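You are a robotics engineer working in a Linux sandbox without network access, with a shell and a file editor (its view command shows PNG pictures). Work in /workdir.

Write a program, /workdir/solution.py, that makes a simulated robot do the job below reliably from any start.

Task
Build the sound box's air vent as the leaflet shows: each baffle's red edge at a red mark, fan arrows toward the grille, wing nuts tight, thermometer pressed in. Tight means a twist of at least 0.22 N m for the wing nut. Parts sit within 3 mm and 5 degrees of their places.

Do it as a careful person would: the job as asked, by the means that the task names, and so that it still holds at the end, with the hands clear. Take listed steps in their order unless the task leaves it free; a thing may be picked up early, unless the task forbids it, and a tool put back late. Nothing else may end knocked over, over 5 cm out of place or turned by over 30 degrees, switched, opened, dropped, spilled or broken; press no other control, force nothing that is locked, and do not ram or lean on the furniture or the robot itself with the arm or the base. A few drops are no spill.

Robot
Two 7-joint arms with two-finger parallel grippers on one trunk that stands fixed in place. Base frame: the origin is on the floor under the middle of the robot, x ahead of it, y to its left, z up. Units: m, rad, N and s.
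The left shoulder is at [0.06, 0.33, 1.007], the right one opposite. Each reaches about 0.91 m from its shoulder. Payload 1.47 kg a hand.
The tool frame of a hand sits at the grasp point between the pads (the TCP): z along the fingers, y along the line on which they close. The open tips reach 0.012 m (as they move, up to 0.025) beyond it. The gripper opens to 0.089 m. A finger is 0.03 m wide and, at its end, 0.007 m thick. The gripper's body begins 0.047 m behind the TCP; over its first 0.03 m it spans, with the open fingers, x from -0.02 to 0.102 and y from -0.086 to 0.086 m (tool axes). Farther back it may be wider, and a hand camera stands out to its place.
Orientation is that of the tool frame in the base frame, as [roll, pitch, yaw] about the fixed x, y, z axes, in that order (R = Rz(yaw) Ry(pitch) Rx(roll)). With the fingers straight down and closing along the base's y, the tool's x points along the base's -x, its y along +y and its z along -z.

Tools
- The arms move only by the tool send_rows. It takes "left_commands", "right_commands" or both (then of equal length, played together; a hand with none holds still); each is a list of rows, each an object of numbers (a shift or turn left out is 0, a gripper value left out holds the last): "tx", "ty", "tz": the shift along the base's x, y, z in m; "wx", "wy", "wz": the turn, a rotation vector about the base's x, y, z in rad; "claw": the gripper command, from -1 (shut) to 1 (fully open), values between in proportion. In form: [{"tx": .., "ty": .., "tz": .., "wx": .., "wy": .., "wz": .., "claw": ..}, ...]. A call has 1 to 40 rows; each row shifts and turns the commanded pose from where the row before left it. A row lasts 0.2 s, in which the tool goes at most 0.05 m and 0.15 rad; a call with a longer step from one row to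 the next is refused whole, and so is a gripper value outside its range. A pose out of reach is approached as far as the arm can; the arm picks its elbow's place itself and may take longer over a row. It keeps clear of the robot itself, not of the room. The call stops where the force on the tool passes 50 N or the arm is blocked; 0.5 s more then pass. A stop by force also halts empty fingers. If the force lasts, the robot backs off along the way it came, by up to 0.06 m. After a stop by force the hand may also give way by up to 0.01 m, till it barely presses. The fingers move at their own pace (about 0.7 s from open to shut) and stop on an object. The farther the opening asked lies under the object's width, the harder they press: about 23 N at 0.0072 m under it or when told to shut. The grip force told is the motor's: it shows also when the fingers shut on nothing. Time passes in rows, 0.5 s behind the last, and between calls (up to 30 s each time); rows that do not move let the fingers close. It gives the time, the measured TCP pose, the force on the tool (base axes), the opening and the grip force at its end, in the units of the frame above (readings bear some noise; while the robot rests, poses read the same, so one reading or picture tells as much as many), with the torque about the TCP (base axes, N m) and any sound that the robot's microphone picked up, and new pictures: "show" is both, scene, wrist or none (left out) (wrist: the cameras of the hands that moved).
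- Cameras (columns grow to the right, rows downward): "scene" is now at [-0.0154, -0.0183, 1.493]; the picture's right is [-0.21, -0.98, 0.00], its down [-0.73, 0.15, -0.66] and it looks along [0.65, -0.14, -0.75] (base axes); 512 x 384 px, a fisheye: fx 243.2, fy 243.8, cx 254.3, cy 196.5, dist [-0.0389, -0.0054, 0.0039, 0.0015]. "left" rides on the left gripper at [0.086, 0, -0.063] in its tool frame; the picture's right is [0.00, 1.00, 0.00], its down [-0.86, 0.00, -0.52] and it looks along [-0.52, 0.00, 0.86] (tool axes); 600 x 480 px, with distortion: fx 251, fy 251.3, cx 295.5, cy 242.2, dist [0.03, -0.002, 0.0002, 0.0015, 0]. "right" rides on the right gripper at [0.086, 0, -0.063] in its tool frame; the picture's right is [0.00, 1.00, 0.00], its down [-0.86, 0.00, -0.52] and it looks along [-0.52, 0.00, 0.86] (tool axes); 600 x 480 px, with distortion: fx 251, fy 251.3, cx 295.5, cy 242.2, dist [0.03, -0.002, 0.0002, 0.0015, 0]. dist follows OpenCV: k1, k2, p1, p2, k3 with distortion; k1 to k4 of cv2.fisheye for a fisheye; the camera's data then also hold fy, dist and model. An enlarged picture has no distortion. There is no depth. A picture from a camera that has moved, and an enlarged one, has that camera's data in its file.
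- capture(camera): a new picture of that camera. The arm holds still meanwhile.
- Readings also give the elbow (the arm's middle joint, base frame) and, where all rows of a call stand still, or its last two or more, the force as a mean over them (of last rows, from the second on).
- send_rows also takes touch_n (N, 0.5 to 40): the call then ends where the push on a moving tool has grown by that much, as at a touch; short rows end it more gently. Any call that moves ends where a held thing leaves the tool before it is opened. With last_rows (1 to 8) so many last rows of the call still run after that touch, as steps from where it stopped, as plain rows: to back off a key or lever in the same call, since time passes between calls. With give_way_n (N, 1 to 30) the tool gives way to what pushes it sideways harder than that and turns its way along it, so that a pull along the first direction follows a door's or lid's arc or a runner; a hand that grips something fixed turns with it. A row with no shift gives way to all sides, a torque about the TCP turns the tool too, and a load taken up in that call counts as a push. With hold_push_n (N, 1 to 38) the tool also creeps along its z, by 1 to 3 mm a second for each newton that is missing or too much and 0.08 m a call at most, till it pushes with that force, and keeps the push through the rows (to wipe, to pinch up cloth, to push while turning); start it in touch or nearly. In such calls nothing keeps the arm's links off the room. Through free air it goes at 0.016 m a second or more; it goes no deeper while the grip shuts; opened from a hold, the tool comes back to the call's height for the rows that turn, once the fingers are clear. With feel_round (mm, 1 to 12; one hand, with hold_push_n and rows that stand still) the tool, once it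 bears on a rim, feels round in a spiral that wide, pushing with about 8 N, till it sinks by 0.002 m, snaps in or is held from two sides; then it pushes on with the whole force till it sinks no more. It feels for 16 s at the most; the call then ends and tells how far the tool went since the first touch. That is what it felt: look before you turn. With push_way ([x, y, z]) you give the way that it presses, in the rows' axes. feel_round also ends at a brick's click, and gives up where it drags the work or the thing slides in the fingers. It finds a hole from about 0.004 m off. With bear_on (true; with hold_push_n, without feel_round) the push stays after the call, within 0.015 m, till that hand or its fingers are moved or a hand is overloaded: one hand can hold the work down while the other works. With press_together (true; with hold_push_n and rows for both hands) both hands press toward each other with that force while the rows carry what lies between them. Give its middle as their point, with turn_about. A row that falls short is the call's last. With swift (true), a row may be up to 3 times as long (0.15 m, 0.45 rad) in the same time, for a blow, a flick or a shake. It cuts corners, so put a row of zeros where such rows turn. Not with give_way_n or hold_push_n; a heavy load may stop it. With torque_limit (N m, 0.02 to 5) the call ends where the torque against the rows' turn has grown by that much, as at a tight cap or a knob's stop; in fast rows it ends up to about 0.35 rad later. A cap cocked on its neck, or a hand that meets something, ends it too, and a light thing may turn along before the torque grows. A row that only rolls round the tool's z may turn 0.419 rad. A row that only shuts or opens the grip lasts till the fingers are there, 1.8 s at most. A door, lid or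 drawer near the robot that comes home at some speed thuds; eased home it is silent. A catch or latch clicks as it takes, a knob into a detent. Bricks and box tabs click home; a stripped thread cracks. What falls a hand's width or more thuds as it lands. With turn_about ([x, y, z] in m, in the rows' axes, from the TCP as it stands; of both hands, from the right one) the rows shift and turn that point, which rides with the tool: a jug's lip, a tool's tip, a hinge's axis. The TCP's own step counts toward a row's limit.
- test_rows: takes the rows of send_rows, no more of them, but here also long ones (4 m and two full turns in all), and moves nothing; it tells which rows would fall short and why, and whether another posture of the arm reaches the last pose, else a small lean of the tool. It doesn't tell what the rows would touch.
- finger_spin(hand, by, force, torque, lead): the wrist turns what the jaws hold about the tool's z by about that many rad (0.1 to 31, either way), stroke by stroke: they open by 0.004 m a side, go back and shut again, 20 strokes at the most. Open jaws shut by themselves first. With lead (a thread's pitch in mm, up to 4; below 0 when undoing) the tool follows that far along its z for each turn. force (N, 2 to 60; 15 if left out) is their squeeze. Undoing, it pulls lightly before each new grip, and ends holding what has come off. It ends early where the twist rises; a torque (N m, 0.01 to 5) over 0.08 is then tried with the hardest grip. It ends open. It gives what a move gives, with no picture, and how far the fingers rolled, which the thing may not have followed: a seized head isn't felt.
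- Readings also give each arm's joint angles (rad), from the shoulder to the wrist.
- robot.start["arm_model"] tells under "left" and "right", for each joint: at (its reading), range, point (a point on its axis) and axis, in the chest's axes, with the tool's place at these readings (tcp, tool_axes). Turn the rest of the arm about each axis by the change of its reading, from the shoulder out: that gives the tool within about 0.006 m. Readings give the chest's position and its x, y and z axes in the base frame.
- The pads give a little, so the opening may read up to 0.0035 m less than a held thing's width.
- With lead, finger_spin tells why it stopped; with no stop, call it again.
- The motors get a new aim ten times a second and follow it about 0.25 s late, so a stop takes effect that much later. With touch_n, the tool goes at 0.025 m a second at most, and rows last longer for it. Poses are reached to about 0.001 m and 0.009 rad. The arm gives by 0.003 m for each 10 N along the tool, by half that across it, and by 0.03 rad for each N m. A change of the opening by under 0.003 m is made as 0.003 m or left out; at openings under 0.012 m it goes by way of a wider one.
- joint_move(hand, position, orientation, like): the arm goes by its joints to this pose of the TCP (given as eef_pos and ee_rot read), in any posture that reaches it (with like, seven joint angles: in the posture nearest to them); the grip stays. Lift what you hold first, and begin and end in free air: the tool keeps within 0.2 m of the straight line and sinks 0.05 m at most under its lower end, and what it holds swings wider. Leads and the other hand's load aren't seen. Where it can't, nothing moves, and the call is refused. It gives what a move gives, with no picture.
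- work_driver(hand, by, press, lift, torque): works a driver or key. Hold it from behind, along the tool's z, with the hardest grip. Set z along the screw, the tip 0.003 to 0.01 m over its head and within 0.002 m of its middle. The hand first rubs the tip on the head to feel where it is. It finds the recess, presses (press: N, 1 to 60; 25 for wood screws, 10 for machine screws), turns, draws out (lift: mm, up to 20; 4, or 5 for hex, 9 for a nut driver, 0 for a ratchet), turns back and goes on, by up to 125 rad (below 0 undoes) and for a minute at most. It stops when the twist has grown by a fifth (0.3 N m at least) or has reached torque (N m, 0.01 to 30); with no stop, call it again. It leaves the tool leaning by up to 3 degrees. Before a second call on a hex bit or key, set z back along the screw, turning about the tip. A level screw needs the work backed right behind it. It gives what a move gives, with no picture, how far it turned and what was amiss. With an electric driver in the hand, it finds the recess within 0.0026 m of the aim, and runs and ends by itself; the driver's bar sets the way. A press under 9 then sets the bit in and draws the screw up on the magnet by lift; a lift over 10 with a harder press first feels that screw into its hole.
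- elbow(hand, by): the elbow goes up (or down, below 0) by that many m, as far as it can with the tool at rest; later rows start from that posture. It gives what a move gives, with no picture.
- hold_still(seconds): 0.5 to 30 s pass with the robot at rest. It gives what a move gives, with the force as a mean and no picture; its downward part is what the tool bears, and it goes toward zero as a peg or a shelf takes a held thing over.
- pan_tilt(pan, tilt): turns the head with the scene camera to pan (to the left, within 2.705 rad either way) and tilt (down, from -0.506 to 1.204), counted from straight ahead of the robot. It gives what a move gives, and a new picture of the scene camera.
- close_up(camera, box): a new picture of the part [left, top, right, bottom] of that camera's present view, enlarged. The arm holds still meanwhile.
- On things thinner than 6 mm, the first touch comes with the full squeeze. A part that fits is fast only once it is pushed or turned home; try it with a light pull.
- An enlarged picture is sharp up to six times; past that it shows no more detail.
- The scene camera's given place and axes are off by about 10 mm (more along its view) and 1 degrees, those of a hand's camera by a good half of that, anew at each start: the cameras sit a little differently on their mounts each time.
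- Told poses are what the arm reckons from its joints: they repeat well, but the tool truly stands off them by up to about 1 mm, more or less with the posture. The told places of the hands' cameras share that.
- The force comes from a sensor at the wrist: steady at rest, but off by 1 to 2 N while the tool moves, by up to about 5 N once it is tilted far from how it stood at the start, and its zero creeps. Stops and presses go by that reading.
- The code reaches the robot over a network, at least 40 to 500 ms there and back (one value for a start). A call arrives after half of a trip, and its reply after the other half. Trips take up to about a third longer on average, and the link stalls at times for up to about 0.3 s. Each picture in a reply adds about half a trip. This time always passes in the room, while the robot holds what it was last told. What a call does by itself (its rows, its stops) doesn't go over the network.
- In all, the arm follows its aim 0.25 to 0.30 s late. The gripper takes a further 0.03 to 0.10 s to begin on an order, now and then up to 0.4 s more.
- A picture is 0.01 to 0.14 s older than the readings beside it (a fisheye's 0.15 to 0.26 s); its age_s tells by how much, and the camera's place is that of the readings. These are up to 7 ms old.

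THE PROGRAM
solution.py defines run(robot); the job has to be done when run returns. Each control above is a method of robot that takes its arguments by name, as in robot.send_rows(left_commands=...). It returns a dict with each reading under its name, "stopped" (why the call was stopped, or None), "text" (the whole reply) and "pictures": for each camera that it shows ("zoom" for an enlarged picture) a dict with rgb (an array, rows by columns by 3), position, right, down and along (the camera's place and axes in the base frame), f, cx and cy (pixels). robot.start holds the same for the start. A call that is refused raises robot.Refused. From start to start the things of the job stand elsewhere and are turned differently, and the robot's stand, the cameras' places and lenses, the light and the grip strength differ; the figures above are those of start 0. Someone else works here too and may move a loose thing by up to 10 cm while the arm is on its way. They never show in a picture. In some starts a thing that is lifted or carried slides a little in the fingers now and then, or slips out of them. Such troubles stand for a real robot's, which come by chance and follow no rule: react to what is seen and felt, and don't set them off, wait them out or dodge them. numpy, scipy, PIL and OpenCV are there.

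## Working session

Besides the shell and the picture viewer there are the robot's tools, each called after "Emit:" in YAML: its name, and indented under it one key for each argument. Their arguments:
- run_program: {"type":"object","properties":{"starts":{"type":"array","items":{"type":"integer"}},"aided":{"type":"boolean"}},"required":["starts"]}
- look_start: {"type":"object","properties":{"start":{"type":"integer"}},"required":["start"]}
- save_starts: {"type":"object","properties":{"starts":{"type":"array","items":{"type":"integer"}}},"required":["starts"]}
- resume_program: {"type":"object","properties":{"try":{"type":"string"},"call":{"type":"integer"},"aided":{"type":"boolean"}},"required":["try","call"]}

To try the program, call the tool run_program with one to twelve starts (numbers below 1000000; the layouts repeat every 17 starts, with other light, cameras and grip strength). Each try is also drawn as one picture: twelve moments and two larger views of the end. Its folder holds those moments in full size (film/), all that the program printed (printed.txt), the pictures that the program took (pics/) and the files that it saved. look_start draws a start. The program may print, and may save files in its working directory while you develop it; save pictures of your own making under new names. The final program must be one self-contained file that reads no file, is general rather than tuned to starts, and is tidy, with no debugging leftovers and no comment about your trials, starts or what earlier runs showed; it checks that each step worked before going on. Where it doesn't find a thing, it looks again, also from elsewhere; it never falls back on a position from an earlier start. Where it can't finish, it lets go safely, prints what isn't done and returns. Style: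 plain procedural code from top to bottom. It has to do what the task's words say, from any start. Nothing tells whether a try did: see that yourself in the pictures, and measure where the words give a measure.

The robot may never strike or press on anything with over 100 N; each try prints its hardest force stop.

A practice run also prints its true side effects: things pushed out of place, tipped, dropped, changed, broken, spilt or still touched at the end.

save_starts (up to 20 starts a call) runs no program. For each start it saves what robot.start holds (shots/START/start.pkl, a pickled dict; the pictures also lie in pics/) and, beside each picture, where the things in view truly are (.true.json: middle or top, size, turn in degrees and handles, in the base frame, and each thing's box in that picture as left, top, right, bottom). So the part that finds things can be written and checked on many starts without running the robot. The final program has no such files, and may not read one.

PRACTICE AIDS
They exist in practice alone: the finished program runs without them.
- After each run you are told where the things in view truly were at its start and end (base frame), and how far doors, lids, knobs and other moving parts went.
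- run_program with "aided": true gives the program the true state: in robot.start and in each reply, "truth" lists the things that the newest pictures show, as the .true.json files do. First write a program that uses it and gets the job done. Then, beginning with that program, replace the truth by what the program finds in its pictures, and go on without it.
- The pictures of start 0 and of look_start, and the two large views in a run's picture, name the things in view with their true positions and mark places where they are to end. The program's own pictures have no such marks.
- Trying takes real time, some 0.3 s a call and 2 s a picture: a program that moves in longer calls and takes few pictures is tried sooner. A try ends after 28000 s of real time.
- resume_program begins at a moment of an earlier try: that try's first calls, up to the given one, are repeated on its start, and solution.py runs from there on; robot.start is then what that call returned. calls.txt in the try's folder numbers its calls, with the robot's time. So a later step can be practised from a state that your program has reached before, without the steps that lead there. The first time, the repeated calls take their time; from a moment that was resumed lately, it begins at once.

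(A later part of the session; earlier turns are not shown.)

```bash
cd /workdir; cat dev/p1_arm.py dev/p2_shapes.py
```

```text
"""Builds the sound box's air vent as its leaflet shows."""
import itertools

import cv2
import numpy as np
from scipy.optimize import least_squares
from scipy.spatial.transform import Rotation

MM = 0.001
TABLE = 0.73
UP = np.array([0.0, 0.0, 1.0])
HANDS = ("right", "left")
OTHER = {"left": "right", "right": "left"}
SIDE = {"left": 1.0, "right": -1.0}
ROW = ("tx", "ty", "tz", "wx", "wy", "wz")
STILL = {"tx": 0.0}

NOW = {}      # the robot and its newest readings
AIM = {}      # hand -> the pose it was last told to take
LENS = {}     # camera -> a whole picture of it, for its focal length and size
MOUNT = {}    # camera -> its pose on what carries it
PLACE = {}    # thing -> its pose in the base frame
BUILT = {}    # part that is in its place -> its pose in the duct's frame
HELD = {}     # hand -> (thing, its pose in the tool frame)
DOUBT = {}    # part whose pose is not sure -> the point at which it was last known


class Trouble(Exception):
    """A step did not work."""


# ---------------------------------------------------------------- poses

def unit(v):
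    v = np.asarray(v, float)
    return v / np.maximum(np.linalg.norm(v, axis=-1, keepdims=True), 1e-12)


def shift(x=0.0, y=0.0, z=0.0):
    """Pure shifts as 4x4 poses; arrays give stacks of poses."""
    p = np.stack(np.broadcast_arrays(x, y, z), -1)
    T = np.tile(np.eye(4), p.shape[:-1] + (1, 1))
    T[..., :3, 3] = p
    return T


def turn(axis, degrees):
    """Pure turns about "x", "y" or "z" as 4x4 poses."""
    a = np.radians(degrees)
    i, j = {"x": (1, 2), "y": (2, 0), "z": (0, 1)}[axis]
    T = np.tile(np.eye(4), np.shape(a) + (1, 1))
    T[..., i, i] = T[..., j, j] = np.cos(a)
    T[..., j, i] = np.sin(a)
    T[..., i, j] = -np.sin(a)
    return T


def inverse(T):
    out = np.zeros_like(T)
    out[..., :3, :3] = np.swapaxes(T[..., :3, :3], -1, -2)
    out[..., :3, 3:] = -out[..., :3, :3] @ T[..., :3, 3:]
    out[..., 3, 3] = 1.0
    return out


def carry(T, points):
    """Points (n, 3) taken through one pose or a stack of poses."""
    return points @ np.swapaxes(T[..., :3, :3], -1, -2) + T[..., None, :3, 3]


def combine(*stacks):
    """All products of one pose out of each stack."""
    out = np.eye(4)[None]
    for stack in stacks:
        out = (out[:, None] @ np.reshape(stack, (1, -1, 4, 4))).reshape(-1, 4, 4)
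    return out


def nudge(T, step):
    """T shifted by step[:3] and turned about its own origin by the rotation vector step[3:]."""
    step = np.asarray(step, float)
    out = np.tile(T, step.shape[:-1] + (1, 1))
    out[..., :3, :3] = Rotation.from_rotvec(step[..., 3:]).as_matrix() @ T[:3, :3]
    out[..., :3, 3] += step[..., :3]
    return out


def between(A, B):
    """The step that nudges A onto B."""
    return np.r_[B[:3, 3] - A[:3, 3], Rotation.from_matrix(B[:3, :3] @ A[:3, :3].T).as_rotvec()]


def apart(A, B, lever=0.05):
    """How far two poses differ, with their turn counted at the end of a lever."""
    step = between(A, B)
    return np.linalg.norm(step[:3]) + lever * np.linalg.norm(step[3:])


def heading(v):
    return np.degrees(np.arctan2(v[1], v[0]))


# ---------------------------------------------------------------- the robot's calls

def call(control, **arguments):
    reply = getattr(NOW["robot"], control)(**arguments)
    NOW.update(reply)
    for hand, (name, grip) in HELD.items():
        PLACE[name] = tool(hand) @ grip
    return reply


def tool(hand):
    T = shift(*NOW[hand + "_eef_pos"])
    T[:3, :3] = Rotation.from_euler("xyz", NOW[hand + "_ee_rot"]).as_matrix()
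    return T


def joints(hand):
    return np.array(NOW[hand + "_joint angles"], float)


def opening(hand):
    return NOW[hand + "_grip_width"]


def force(hand):
    return np.array(NOW[hand + "_contact_force"], float)


def rest():
    call("hold_still", seconds=0.5)


def send(hand, rows, **options):
    """Plays rows and keeps track of the commanded pose. Tells whether nothing stopped the hand."""
    stopped = call("send_rows", **{hand + "_commands": rows}, **options)["stopped"]
    for row in rows:
        AIM[hand] = nudge(AIM[hand], [row.get(key, 0.0) for key in ROW])
    if stopped or "hold_push_n" in options or "give_way_n" in options:
        AIM[hand] = tool(hand)
    return not stopped


def rows_for(step, stride=0.03, sweep=0.12):
    count = int(max(1, np.ceil(np.linalg.norm(step[:3]) / stride), np.ceil(np.linalg.norm(step[3:]) / sweep)))
    count = min(count, 38)
    return [dict(zip(ROW, (np.asarray(step) / count).tolist()))] * count


def glide(hand, goal, stride=0.03, **options):
    """Goes straight to a pose. Tells whether nothing stopped the hand."""
    return send(hand, rows_for(between(AIM[hand], goal), stride) + [STILL], **options)


def jaws(hand, width):
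    send(hand, [{"claw": float(np.clip(width / 0.0444 - 1.0, -1.0, 1.0))}])


# ---------------------------------------------------------------- the arms' kinematics

UPPER_ARM = np.array([0.0525, 0.0, 0.293])
FOREARM = np.array([-0.0775, 0.0, 0.3425])
WRIST_TO_TOOL = np.array([-0.076, 0.0, 0.2468])
JOINT_LOW = np.array([-3.054, -2.024, -3.054, -0.052, -3.054, -1.658, -3.054])
JOINT_HIGH = np.array([3.054, 2.059, 3.054, 3.159, 3.054, 3.106, 3.054])
STRETCH = 0.646


def shoulder(hand):
    return np.array([0.06, 0.33 * SIDE[hand], 1.007])


def joint_signs(hand):
    return np.where(np.arange(7) % 2 == 0, -SIDE[hand], 1.0)


def forward(hand, q):
    """The tool's poses for postures (n, 7), and balls (centres, radii) that cover the arm."""
    q = np.degrees(np.atleast_2d(q) * joint_signs(hand)).T
    upper = shift(*shoulder(hand)) @ turn("z", q[0]) @ turn("y", q[1]) @ turn("z", q[2])
    fore = upper @ shift(*UPPER_ARM) @ turn("y", q[3])
    wrist = fore @ shift(*FOREARM) @ turn("z", q[4]) @ turn("y", q[5])
    T = wrist @ shift(*WRIST_TO_TOOL) @ turn("z", q[6] + 180.0)
    centres = np.concatenate([
        carry(upper, np.array([[0, 0, 0], [0, 0, 0.17], UPPER_ARM])),
        carry(fore, np.array([[-0.07, 0, 0.08], [-0.0775, 0, 0.16], [-0.0775, 0, 0.25], FOREARM])),
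        carry(wrist, np.array([[-0.07, 0, 0.01], [-0.076, 0, 0.06]]))], 1)
    return T, centres, np.array([0.125, 0.07, 0.085, 0.06, 0.055, 0.06, 0.07, 0.055, 0.048])


def stretch_needed(hand, T):
    """The least distance from shoulder to wrist with which tool poses can be taken."""
    axis = T[..., :3, 2]
    line = T[..., :3, 3] - WRIST_TO_TOOL[2] * axis - shoulder(hand)
    along = np.sum(line * axis, -1)
    across = np.linalg.norm(line - along[..., None] * axis, axis=-1)
    return np.hypot(along, across + WRIST_TO_TOOL[0])


def postures(hand, T):
    """All postures that give a tool pose, found for a fine series of last joint angles."""
    q7 = np.radians(np.arange(-168.0, 168.1, 2.0))
    wrist = T @ turn("z", -180.0 - np.degrees(q7)) @ shift(*-WRIST_TO_TOOL)
    line = wrist[:, :3, 3] - shoulder(hand)
    span = np.linalg.norm(line, axis=1)
    a, b = np.linalg.norm(UPPER_ARM), np.linalg.norm(FOREARM)
    straight = np.arctan2(UPPER_ARM[0], UPPER_ARM[2]) - np.arctan2(FOREARM[0], FOREARM[2])
    q4 = straight + np.arccos(np.clip((span ** 2 - a * a - b * b) / (2 * a * b), -1, 1))
    unbend = turn("y", -np.degrees(q4))[:, :3, :3]
    local = unit(unbend @ UPPER_ARM + FOREARM)
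    line = unit(line)
    hinge = wrist[:, :3, 1]
    lean = np.sum(hinge * line, 1)
    first = unit(hinge - lean[:, None] * line)
    share = -local[:, 2] * lean / np.sqrt(np.maximum(1 - lean ** 2, 1e-9))
    left_over = local[:, 0] ** 2 - share ** 2
    found = []
    for branch, flip in itertools.product((1, -1), (1, -1)):
        z = (local[:, 2:] * line + share[:, None] * first
             + branch * np.sqrt(np.maximum(left_over, 0))[:, None] * np.cross(line, first))
        x = (line - local[:, 2:] * z) / local[:, :1]
        fore = np.stack([x, np.cross(z, x), z], 2)
        U = fore @ unbend
        W = np.swapaxes(fore, 1, 2) @ wrist[:, :3, :3]
        q = np.stack([np.arctan2(flip * U[:, 1, 2], flip * U[:, 0, 2]), flip * np.arccos(np.clip(U[:, 2, 2], -1, 1)),
                      np.arctan2(flip * U[:, 2, 1], -flip * U[:, 2, 0]), q4, np.arctan2(-W[:, 0, 1], W[:, 1, 1]),
                      np.arctan2(-W[:, 2, 0], W[:, 2, 2]), q7], 1) * joint_signs(hand)
        fine = (left_over > 0) & (span < STRETCH) & (span > 0.2) & (np.abs(q[:, 0]) < 2.0)
        found.append(q[fine & np.all((q > JOINT_LOW + 0.1) & (q < JOINT_HIGH - 0.1), 1)])
    return np.concatenate(found)


def strain(q):
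    """How awkward postures are: twisted, or near the ends of the joints."""
    room = np.minimum(q - JOINT_LOW, JOINT_HIGH - q)
    return (0.5 * q[..., 2] ** 2 + 0.12 * q[..., 4] ** 2 + 4.0 * np.sum(np.maximum(0.5 - room, 0) ** 2, -1)
            + 2.0 * np.maximum(-0.8 - q[..., 5], 0))


def posture_for(hand, poses, near=None):
    """The easiest posture for the first pose from which the others are near, and its strain; else None."""
    q = postures(hand, poses[0])
    cost = strain(q)
    if near is not None:
        cost = cost + 0.1 * np.abs(q - near).sum(1)
    for T in poses[1:]:
        onward = postures(hand, T)
        if not len(q) or not len(onward):
            return None
        jump = np.abs(q[:, None] - onward[None]).max(2)
        cost = cost + np.where(jump < 0.9, jump + strain(onward), np.inf).min(1) / (len(poses) - 1)
    order = np.argsort(cost)[:12]
    order = order[np.isfinite(cost[order])]
    if not len(order):
        return None
    _, centres, radii = forward(hand, q[order])
    order = order[clearance(centres, radii) > 0.01]
    return (q[order[0]], cost[order[0]]) if len(order) else None


# ---------------------------------------------------------------- keeping clear

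ROOMY = 0.05    # wider gaps count as this one


def fingertip(width):
    """How far the fingers reach beyond the TCP at an opening."""
    return np.sqrt(0.05 ** 2 - (width / 2 - 0.0105) ** 2) - 0.025


def hand_balls(width):
    """Balls (centres, radii) in the tool frame that cover fingers, gripper and camera."""
    half, tip = width / 2 / MM, fingertip(width) / MM
    balls = [(94, 0, -79, 19), (70, 0, -98, 9), (50, 0, -111, 9), (-42, 0, -100, 27),
             (0, 0, -135, 44), (0, 0, -170, 50)]
    for s in (1, -1):
        balls += [(x, s * (half + 3.5), tip - z, 3.5) for x in (-11.5, -4, 4, 11.5) for z in (3.5, 11, 19, 27, 35)]
        balls += [(x, s * (half + 7), tip - z, 6) for x in (-4, 4) for z in (16, 28)]
        balls += [(x, s * (half + 9), tip - 44, 8) for x in (-7, 7)]
        balls += [(0, s * (half + 22), tip - 60, 13), (0, s * (0.75 * half + 41), -44 - 0.5 * half, 12)]
        balls += [(0, s * y, z, r) for y, z, r in ((10, -45, 15), (11, -66, 24), (32, -66, 24), (22, -100, 32))]
    balls = np.array(balls) * MM
    return balls[:, :3], balls[:, 3]


def clearance(centres, radii, skip=()):
    """For each set of balls (k, n, 3): the least gap to the table and to the things on it."""
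    gap = np.full(len(centres), ROOMY) if "table" in skip else (centres[..., 2] - radii).min(1) - TABLE
    carried = [name for name, _ in HELD.values()]
    for name, T in PLACE.items():
        if name not in skip and name not in carried:
            gap = np.minimum(gap, gap_to(name, T, centres, radii))
    return gap


def gap_to(name, T, centres, radii):
    solids, hull = shape(name)["solids"], carry(T, shape(name)["hull"])
    radii = np.broadcast_to(radii, centres.shape[:2])
    near = np.ones(radii.shape, bool)
    for k, (low, high) in enumerate(zip(hull.min(0), hull.max(0))):
        near &= np.abs(centres[..., k] - (low + high) / 2) < radii + (high - low) / 2 + ROOMY
    gap = np.full(radii.shape, ROOMY)
    local = ((centres[near] - T[:3, 3]) @ T[:3, :3]).T[:, None]
    over = np.maximum(solids[:, 0].T[..., None] - local, local - solids[:, 1].T[..., None])
    gap[near] = (np.sqrt(np.sum(np.maximum(over, 0) ** 2, 0)) + np.minimum(over.max(0), 0)).min(0) - radii[near]
    return gap.min(1)


def hand_and_load(hand):
    points, sizes = hand_balls(opening(hand))
    if hand in HELD:
        name, grip = HELD[hand]
        load = carry(grip, shape(name)["hull"])
        points, sizes = np.r_[points, load], np.r_[sizes, np.full(len(load), 2 * MM)]
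    return points, sizes


def arm_balls(hand, q):
    """Balls that cover arm, hand and load in each of the postures."""
    (T, centres, radii), (points, sizes) = forward(hand, q), hand_and_load(hand)
    return np.concatenate([centres, carry(T, points)], 1), np.r_[radii, sizes]


def arms_gap(hand, q, other_q):
    centres, radii = arm_balls(hand, q)
    others, sizes = arm_balls(OTHER[hand], other_q)
    return np.array([(np.linalg.norm(c[:, None] - others[0], axis=2) - radii[:, None] - sizes).min() for c in centres])


def freedom(hand, way):
    """What share of the wanted room the arm has on a way through postures. Near its ends less is wanted."""
    q = np.concatenate([np.linspace(a, b, int(np.abs(b - a).max() / 0.06) + 8) for a, b in zip(way, way[1:])])
    gap = np.minimum(clearance(*arm_balls(hand, q)), arms_gap(hand, q, joints(OTHER[hand])))
    tcp = forward(hand, q)[0][:, :3, 3]
    for share in (1.0, 0.7, 0.5, 0.3):
        wanted = [gap[k] - 0.25 * abs(gap[k]) + 0.1 * share ** 2 * np.linalg.norm(tcp - tcp[k], axis=1) for k in (0, -1)]
        if np.all(gap >= np.minimum(np.min(wanted, 0), 0.025 * share)):
            return share
    return 0.0


def joint_move(hand, end):
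    """Moves the arm by its joints. Tells whether the robot took the order."""
    T = forward(hand, end)[0][0]
    try:
        reply = call("joint_move", hand=hand, position=T[:3, 3].tolist(), like=end.tolist(),
                     orientation=Rotation.from_matrix(T[:3, :3]).as_euler("xyz").tolist())
    except NOW["robot"].Refused:
        return False
    if reply["stopped"]:
        rest()
        AIM[hand] = tool(hand)
        raise Trouble("the %s arm was stopped: %s" % (hand, reply["stopped"]))
    AIM[hand] = T
    return True


def swing(hand, end):
    """Follows the straight way in the joints, in pieces that bow only a little."""
    start = joints(hand)
    line = forward(hand, np.linspace(start, end, 13))[0][:, :3, 3]
    bow = line - np.linspace(line[0], line[-1], 13)
    if np.linalg.norm(bow, axis=1).max() > 0.1 or bow[:, 2].min() < -0.03 or not joint_move(hand, end):
        if np.abs(end - start).max() < 0.1:
            raise Trouble("the %s arm found no way" % hand)
        swing(hand, (start + end) / 2)
        swing(hand, end)


def drawn_back(hand, q, height):
    """A posture like q with the tool higher up and, where need be, nearer to the shoulder."""
    T = forward(hand, q)[0][0]
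    inward = unit((shoulder(hand) - T[:3, 3]) * [1, 1, 0])
    for back in (0.0, 0.02, 0.05, 0.1, 0.15):
        options = postures(hand, shift(*(height * UP + back * inward)) @ T)
        if len(options):
            return options[np.argmin(np.abs(options - q).sum(1))]
    return q


def draw_clear(hand):
    """Lifts a load straight up, or draws an empty hand straight back, till it has room."""
    way, room = (UP, 0.04) if hand in HELD else (-AIM[hand][:3, 2], 0.015)
    lengths = np.arange(0.0, 0.13, 0.01)
    poses = shift(*np.outer(way, lengths)) @ AIM[hand]
    points, sizes = hand_and_load(hand)
    worth = np.minimum(clearance(carry(poses, points), sizes), room) - 0.05 * lengths
    best = np.argmax(worth - (stretch_needed(hand, poses) > STRETCH - 0.01))
    if best:
        glide(hand, poses[best], 0.015)


def ways_between(hand, start, end):
    """Ways from one posture to another, the plainest first."""
    for rises in sorted(itertools.product((0, 0.06, 0.14, 0.25), repeat=2), key=sum):
        yield [start] + [drawn_back(hand, q, rise) for q, rise in zip((start, end), rises) if rise] + [end]
    chance = np.random.default_rng(int(NOW["time"]))
    for rises in chance.uniform(0.02, 0.25, (60, 3)):
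        middle = np.clip(chance.normal((start + end) / 2, 0.3), JOINT_LOW + 0.2, JOINT_HIGH - 0.2)
        yield [start] + [drawn_back(hand, q, rise) for q, rise in zip((start, middle, end), rises)] + [end]


def travel(hand, end):
    """Takes the arm to a posture through free air."""
    if np.abs(joints(hand) - end).max() < 0.01:
        return
    draw_clear(hand)
    best, most = None, 0.0
    for way in ways_between(hand, joints(hand), end):
        share = freedom(hand, way)
        if share > most:
            best, most = way, share
        if most == 1.0:
            break
    if not best:
        raise Trouble("no free way for the %s arm" % hand)
    for q in best[1:]:
        swing(hand, q)
    rest()


def pointing_down(yaw):
    """The tool pointing down, with its camera on the side that yaw names."""
    return turn("z", yaw) @ turn("x", 180.0)


def park(hand):
    """Takes the arm to its own side, out of the way, with its camera looking toward the middle of the table."""
    q = postures(hand, shift(0.30, 0.60 * SIDE[hand], 1.06) @ pointing_down(115.0 * SIDE[hand]) @ turn("y", -20.0))
    travel(hand, q[np.argmin(strain(q))])
    if hand not in HELD and opening(hand) < 0.085:
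        jaws(hand, 0.089)


# ---------------------------------------------------------------- the things' shapes, in mm

SLOTS = {"filter": -136, "fan": 108, "grille": 149}
RED_MARKS = ((-88, 1), (8, 1), (-40, -1), (56, -1))    # place along the duct and wall, in the leaflet's order
STUDS = (-187, 187)
THERMOMETER_HOLE = 80
PLATES = {"baffle": (18, 47), "filter": (14, 47), "grille": (6, 47), "fan": (25, 46)}    # thickness, half side
SHAPES = {}


def kind(name):
    return name.rstrip(" 0123456789")


def shape(name):
    """Solids, upright rods, edges (point, tangent, two normals) and patches (point, normal, area, colour)."""
    if kind(name) not in SHAPES:
        parts = {"solids": [], "screens": [], "rods": [], "edges": [], "patches": []}
        draw(kind(name), parts)
        made = {"solids": np.array(parts["solids"], float) * MM,
                "screens": np.array(parts["screens"], float).reshape(-1, 2, 3) * MM,
                "rods": np.array(parts["rods"], float).reshape(-1, 3) * MM,
                "edges": np.array(parts["edges"], float) * ([MM] * 3 + [1] * 9),
                "patches": np.array(parts["patches"], float) * ([MM] * 3 + [1] * 3 + [MM * MM, 1])}
        made["hull"] = np.concatenate([box_outline(low, high) for low, high in made["solids"]])
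        made["middle"] = (made["hull"].min(0) + made["hull"].max(0)) / 2
        made["radius"] = np.linalg.norm(made["hull"] - made["middle"], axis=1).max()
        SHAPES[kind(name)] = made
    return SHAPES[kind(name)]


def box_outline(low, high):
    return np.array(list(itertools.product(*[np.linspace(a, b, int((b - a) / 0.04) + 2) for a, b in zip(low, high)])))


def spread(low, high, pitch):
    count = max(1, int(round((high - low) / pitch)))
    return low + (np.arange(count) + 0.5) * (high - low) / count


def add_line(parts, a, b, normal, other=None, pitch=4.0, trim=0.5):
    a, b = np.array(a, float), np.array(b, float)
    for s in spread(trim, np.linalg.norm(b - a) - trim, pitch):
        parts["edges"].append(np.r_[a + s * unit(b - a), unit(b - a), normal, normal if other is None else other])


def add_ring(parts, x, z, radius, facing, rim, count=16):
    for a in spread(0, 2 * np.pi, 2 * np.pi / count):
        out, face = np.array([np.cos(a), np.sin(a), 0]), facing * UP
        parts["edges"].append(np.r_[[x, 0, z] + radius * out, np.cross(UP, out), face, out if rim else face])


def add_patch(parts, low, high, normal, colour, pitch=8.0):
    grid = list(itertools.product(*[spread(min(a, b), max(a, b), pitch) for a, b in zip(low, high)]))
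    area = np.prod([abs(b - a) for a, b in zip(low, high) if a != b]) / len(grid)
    parts["patches"] += [np.r_[p, normal, area, list(COLOURS).index(colour)] for p in grid]


def add_box(parts, low, high, colour=None, trim=3.0, pitch=4.0, solid=True):
    """A box that hides what is behind it; with a colour, its faces count too."""
    ends, axes = np.array([low, high], float), np.eye(3)
    parts["screens"].append(ends)
    if solid:
        parts["solids"].append(ends)
    for i, j, k in ((0, 1, 2), (1, 2, 0), (2, 0, 1)):
        length = ends[1, k] - ends[0, k]
        for s, t in itertools.product((0, 1), (0, 1)):
            a = ends[0].copy()
            a[i], a[j] = ends[s, i], ends[t, j]
            if length > 3 * trim:
                add_line(parts, a, a + length * axes[k], (2 * s - 1) * axes[i], (2 * t - 1) * axes[j], pitch, trim)
        for s in (0, 1) if colour else ():
            face = ends.copy()
            face[:, k] = ends[s, k]
            add_patch(parts, face[0], face[1], (2 * s - 1) * axes[k], colour, 2.5 * pitch)


def add_plate(parts, thick, half, colour, corner=3.0):
    """The rim of a square plate with round corners; x is its normal."""
    t, (X, Y, Z) = thick / 2, np.eye(3)
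    parts["screens"] += [[[-t, -a, -b], [t, a, b]] for a, b in ((half, half - corner), (half - corner, half))]
    for out, along in ((Y, Z), (Z, -Y), (-Y, -Z), (-Z, Y)):
        a, b = half * (out - along), half * (out + along)
        add_patch(parts, a - t * X, b + t * X, out, colour, 4.0 + thick / 8)
        for s in (1, -1):
            add_line(parts, a + s * t * X, b + s * t * X, out, s * X, 3.0, corner + 1)
        for angle in spread(0, np.pi / 2, np.pi / 8):
            n = [np.cos(angle + d) * out + np.sin(angle + d) * along for d in (0, -np.pi / 16, np.pi / 16)]
            p = (half - corner) * (out + along) + corner * n[0]
            add_line(parts, p - t * X, p + t * X, 0.5 * n[1], 0.5 * n[2], (thick - 2) / 5, 1.0)


def add_frame(parts, x, half, window, colour, filling):
    """Both faces of a square frame."""
    X = np.eye(3)[0]
    for s, e in itertools.product((1, -1), (1, -1)):
        add_patch(parts, [s * x, -half, e * window], [s * x, half, e * half], s * X, colour)
        add_patch(parts, [s * x, e * window, -window], [s * x, e * half, window], s * X, colour)
        if filling:
            add_patch(parts, [s * x, 0, -window], [s * x, e * window, window], s * X, filling, 12.0)
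            add_line(parts, [s * x, -window, e * window], [s * x, window, e * window], s * X)
            add_line(parts, [s * x, e * window, -window], [s * x, e * window, window], s * X)


def add_rod(parts, low, high, radius, colour):
    parts["rods"].append([low, high, radius])
    parts["solids"].append([[-radius, -radius, low], [radius, radius, high]])
    for a, z in itertools.product(spread(0, 2 * np.pi, np.pi / 6), spread(low, high, 5.0)) if colour else ():
        out = np.array([np.cos(a), np.sin(a), 0])
        area = radius * np.pi / 6 * (high - low) / len(spread(low, high, 5.0))
        parts["patches"].append(np.r_[radius * out + z * UP, out, area, list(COLOURS).index(colour)])


def draw(what, parts):
    """The duct's x points to its outlet and its y to its near wall; a baffle's y to its red edge."""
    X, Y, Z = np.eye(3)
    if what == "duct":
        parts["solids"].append([[-197, -57, 0], [197, 57, 9]])
        for s in (1, -1):
            wall, bar = sorted((48 * s, 57 * s)), sorted((177 * s, 197 * s))
            blocks = [[[-197, wall[0], 0], [197, wall[1], 105]], [[bar[0], -48, 93], [bar[1], 48, 105]]]
            parts["screens"] += blocks
            parts["solids"] += blocks + [[[187 * s - 3, -3, 105], [187 * s + 3, 3, 120]],
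                                         [[-150, 45 * s - 3, 9], [159, 45 * s + 3, 103]]]
            add_line(parts, [-197, 57 * s, 105], [197, 57 * s, 105], Z, pitch=6)
            add_line(parts, [-177, 48 * s, 105], [177, 48 * s, 105], Z, pitch=8)
            add_line(parts, [197 * s, -57, 105], [197 * s, 57, 105], Z)
            add_line(parts, [177 * s, -48, 105], [177 * s, 48, 105], Z, pitch=6)
            for e in (1, -1):
                add_line(parts, [197 * e, 57 * s, 0], [197 * e, 57 * s, 105], 0.5 * e * X, 0.5 * s * Y, 6, 3)
            add_patch(parts, [-197, 57 * s, 0], [197, 57 * s, 105], s * Y, "wood", 18)
            add_patch(parts, [-197, 48 * s, 105], [197, 57 * s, 105], Z, "wood", 16)
            add_patch(parts, [177 * s, -48, 105], [197 * s, 48, 105], Z, "wood", 16)
        for x, s in RED_MARKS:
            add_patch(parts, [x - 10, 48 * s, 105], [x + 10, 57 * s, 105], Z, "red", 5)
            for e in (10, -10):
                add_line(parts, [x + e, 48 * s, 105], [x + e, 57 * s, 105], Z, pitch=1.2, trim=1)
    elif what in ("lid", "closed duct"):
        top = 9 if what == "lid" else 114
        add_box(parts, [-35, -9, top], [35, 9, top + 24], trim=99)
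        add_box(parts, [-197, -57, 0], [197, 57, top], trim=999)
        add_patch(parts, [-197, -57, top], [197, 57, top], Z, "wood", 12)
        add_ring(parts, THERMOMETER_HOLE, top, 5.15, 1, False, 24)
        for s in (1, -1):
            add_line(parts, [-197, 57 * s, top], [197, 57 * s, top], Z, pitch=5, trim=3)
            add_line(parts, [197 * s, -57, top], [197 * s, 57, top], Z, trim=3)
            if what == "lid":
                add_ring(parts, 187 * s, top, 3.65, 1, False)
            else:
                add_patch(parts, [-197, 57 * s, 0], [197, 57 * s, top], s * Y, "wood", 18)
    elif what == "stud":
        add_rod(parts, -5.5, -1, 3.0, "steel")
        add_ring(parts, 0, 0, 2.0, 1, False, 24)
    elif what == "baffle":
        parts["solids"] += [[[-3, -47, -47], [3, 47, 47]], [[-9, -39.5, -43], [9, 5.5, 43]]]
        add_plate(parts, 6, 47, "wood")
        parts["patches"] = [np.r_[p[:7], list(COLOURS).index("red")] if abs(p[2]) > 46.9 and 8.5 < p[1] < 43.8 else p
                            for p in parts["patches"]]
        parts["screens"].append([[-9, -39.5, -43], [9, 5.5, 43]])
        for s, e in itertools.product((1, -1), (1, -1)):
            add_patch(parts, [9 * s, -39.5, 0], [9 * s, 5.5, 43 * e], s * X, "black", 11)
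            add_patch(parts, [3 * s, -39.5, 43 * e], [9 * s, 5.5, 43 * e], e * Z, "black")
            add_patch(parts, [3 * s, 8.5, 38 * e], [3 * s, 43.8, 47 * e], s * X, "red")
            add_line(parts, [3 * s, 8.5, 38 * e], [3 * s, 38.5, 38 * e], s * X)
            y = 26.15 + 17.65 * s
            add_line(parts, [-3, y, 47 * e], [3, y, 47 * e], e * Z, pitch=0.8, trim=1)
    elif what in ("filter", "grille"):
        t = PLATES[what][0] / 2
        colour, filling = ("white", "blue") if what == "filter" else ("green", None)
        parts["solids"].append([[-t, -47, -47], [t, 47, 47]])
        add_plate(parts, 2 * t, 47, colour)
        add_frame(parts, t, 47, 38, colour, filling)
    elif what == "fan":
        parts["solids"].append([[-12.5, -46, -46], [12.5, 46, 46]])
        add_plate(parts, 25, 46, "black", 4.0)
        add_frame(parts, 12.5, 46, 30, "black", None)
    elif what == "wing nut":
        add_rod(parts, 0, 10, 6.0, None)
        parts["solids"] = [[[-7, -7, 0], [7, 7, 10]], [[-19, -1.5, 6], [19, 1.5, 18]]]
        add_ring(parts, 0, 10, 6.0, 1, False, 24)
        add_ring(parts, 0, 10, 3.25, 1, False)
        for a in spread(0, 2 * np.pi, np.pi / 6):
            x, y = 4.6 * np.cos(a), 4.6 * np.sin(a)
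            add_patch(parts, [x - 1.3, y - 1.3, 10], [x + 1.3, y + 1.3, 10], Z, "steel")
        for s, e in itertools.product((1, -1), (1.5, -1.5)):
            wing = np.array([[x * s, e, z] for x, z in ((6, 10.6), (12, 19), (17.3, 19), (19.3, 15.5), (18.7, 11), (7.5, 1.8))])
            for a, b in zip(wing, wing[1:]):
                out = s * unit(np.cross(b - a, Y))
                add_line(parts, a, b, out if out[2] > 0.5 else 0.5 * out, e * Y, 0.7 if out[2] > 0.9 else 1.5)
            add_patch(parts, [11 * s, 0, 19], [18 * s, e, 19], Z, "steel", 2.0)
            for x, z in ((7, 5), (9.5, 8), (12, 11)):
                add_patch(parts, [x * s, e, z], [(x + 5.5) * s, e, z + 6], unit(e * Y), "steel", 3.0)
    elif what == "thermometer":
        add_rod(parts, -6, 6, 21.0, "steel")
        add_rod(parts, -10, -6, 9.5, "black")
        add_rod(parts, -14, -10, 5.3, "black")
        add_rod(parts, -69, -18, 1.75, "steel")
        add_ring(parts, 0, 5.6, 20.8, 1, True, 40)
        add_ring(parts, 0, -5.6, 20.8, -1, True, 40)
        add_ring(parts, 0, -10, 9.4, -1, True, 16)
        add_ring(parts, 0, -18, 3.4, -1, True, 12)
        parts["screens"] += [[[-a, -b, -5], [a, b, 5]] for a, b in ((20, 5), (17.5, 11), (14.6, 14.6), (11, 17.5), (5, 20))]
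        for x, y, s in itertools.product(spread(-21, 21, 5), spread(-21, 21, 5), (1, -1)):
            colour = "black" if s < 0 and np.hypot(x, y) < 9.5 else "steel"
            if np.hypot(x, y) < 20.5:
                add_patch(parts, [x - 2.6, y - 2.6, 6 * s], [x + 2.6, y + 2.6, 6 * s], s * Z, colour)
    elif what == "rack":
        add_box(parts, [-100, -60, 0], [100, 60, 22], "brown", 5)
    elif what == "nut holder":
        add_box(parts, [-90, -30, 0], [90, 30, 60], "brown", 5)
    elif what == "leaflet":
        add_box(parts, [-210, -148, -20], [210, 148, 0], trim=999)
        add_patch(parts, [-210, -148, 0], [210, 148, 0], Z, "white", 16)
        for s in (1, -1):
            add_line(parts, [-210, 148 * s, 0], [210, 148 * s, 0], Z, pitch=12)
            add_line(parts, [210 * s, -148, 0], [210 * s, 148, 0], Z, pitch=12)
```

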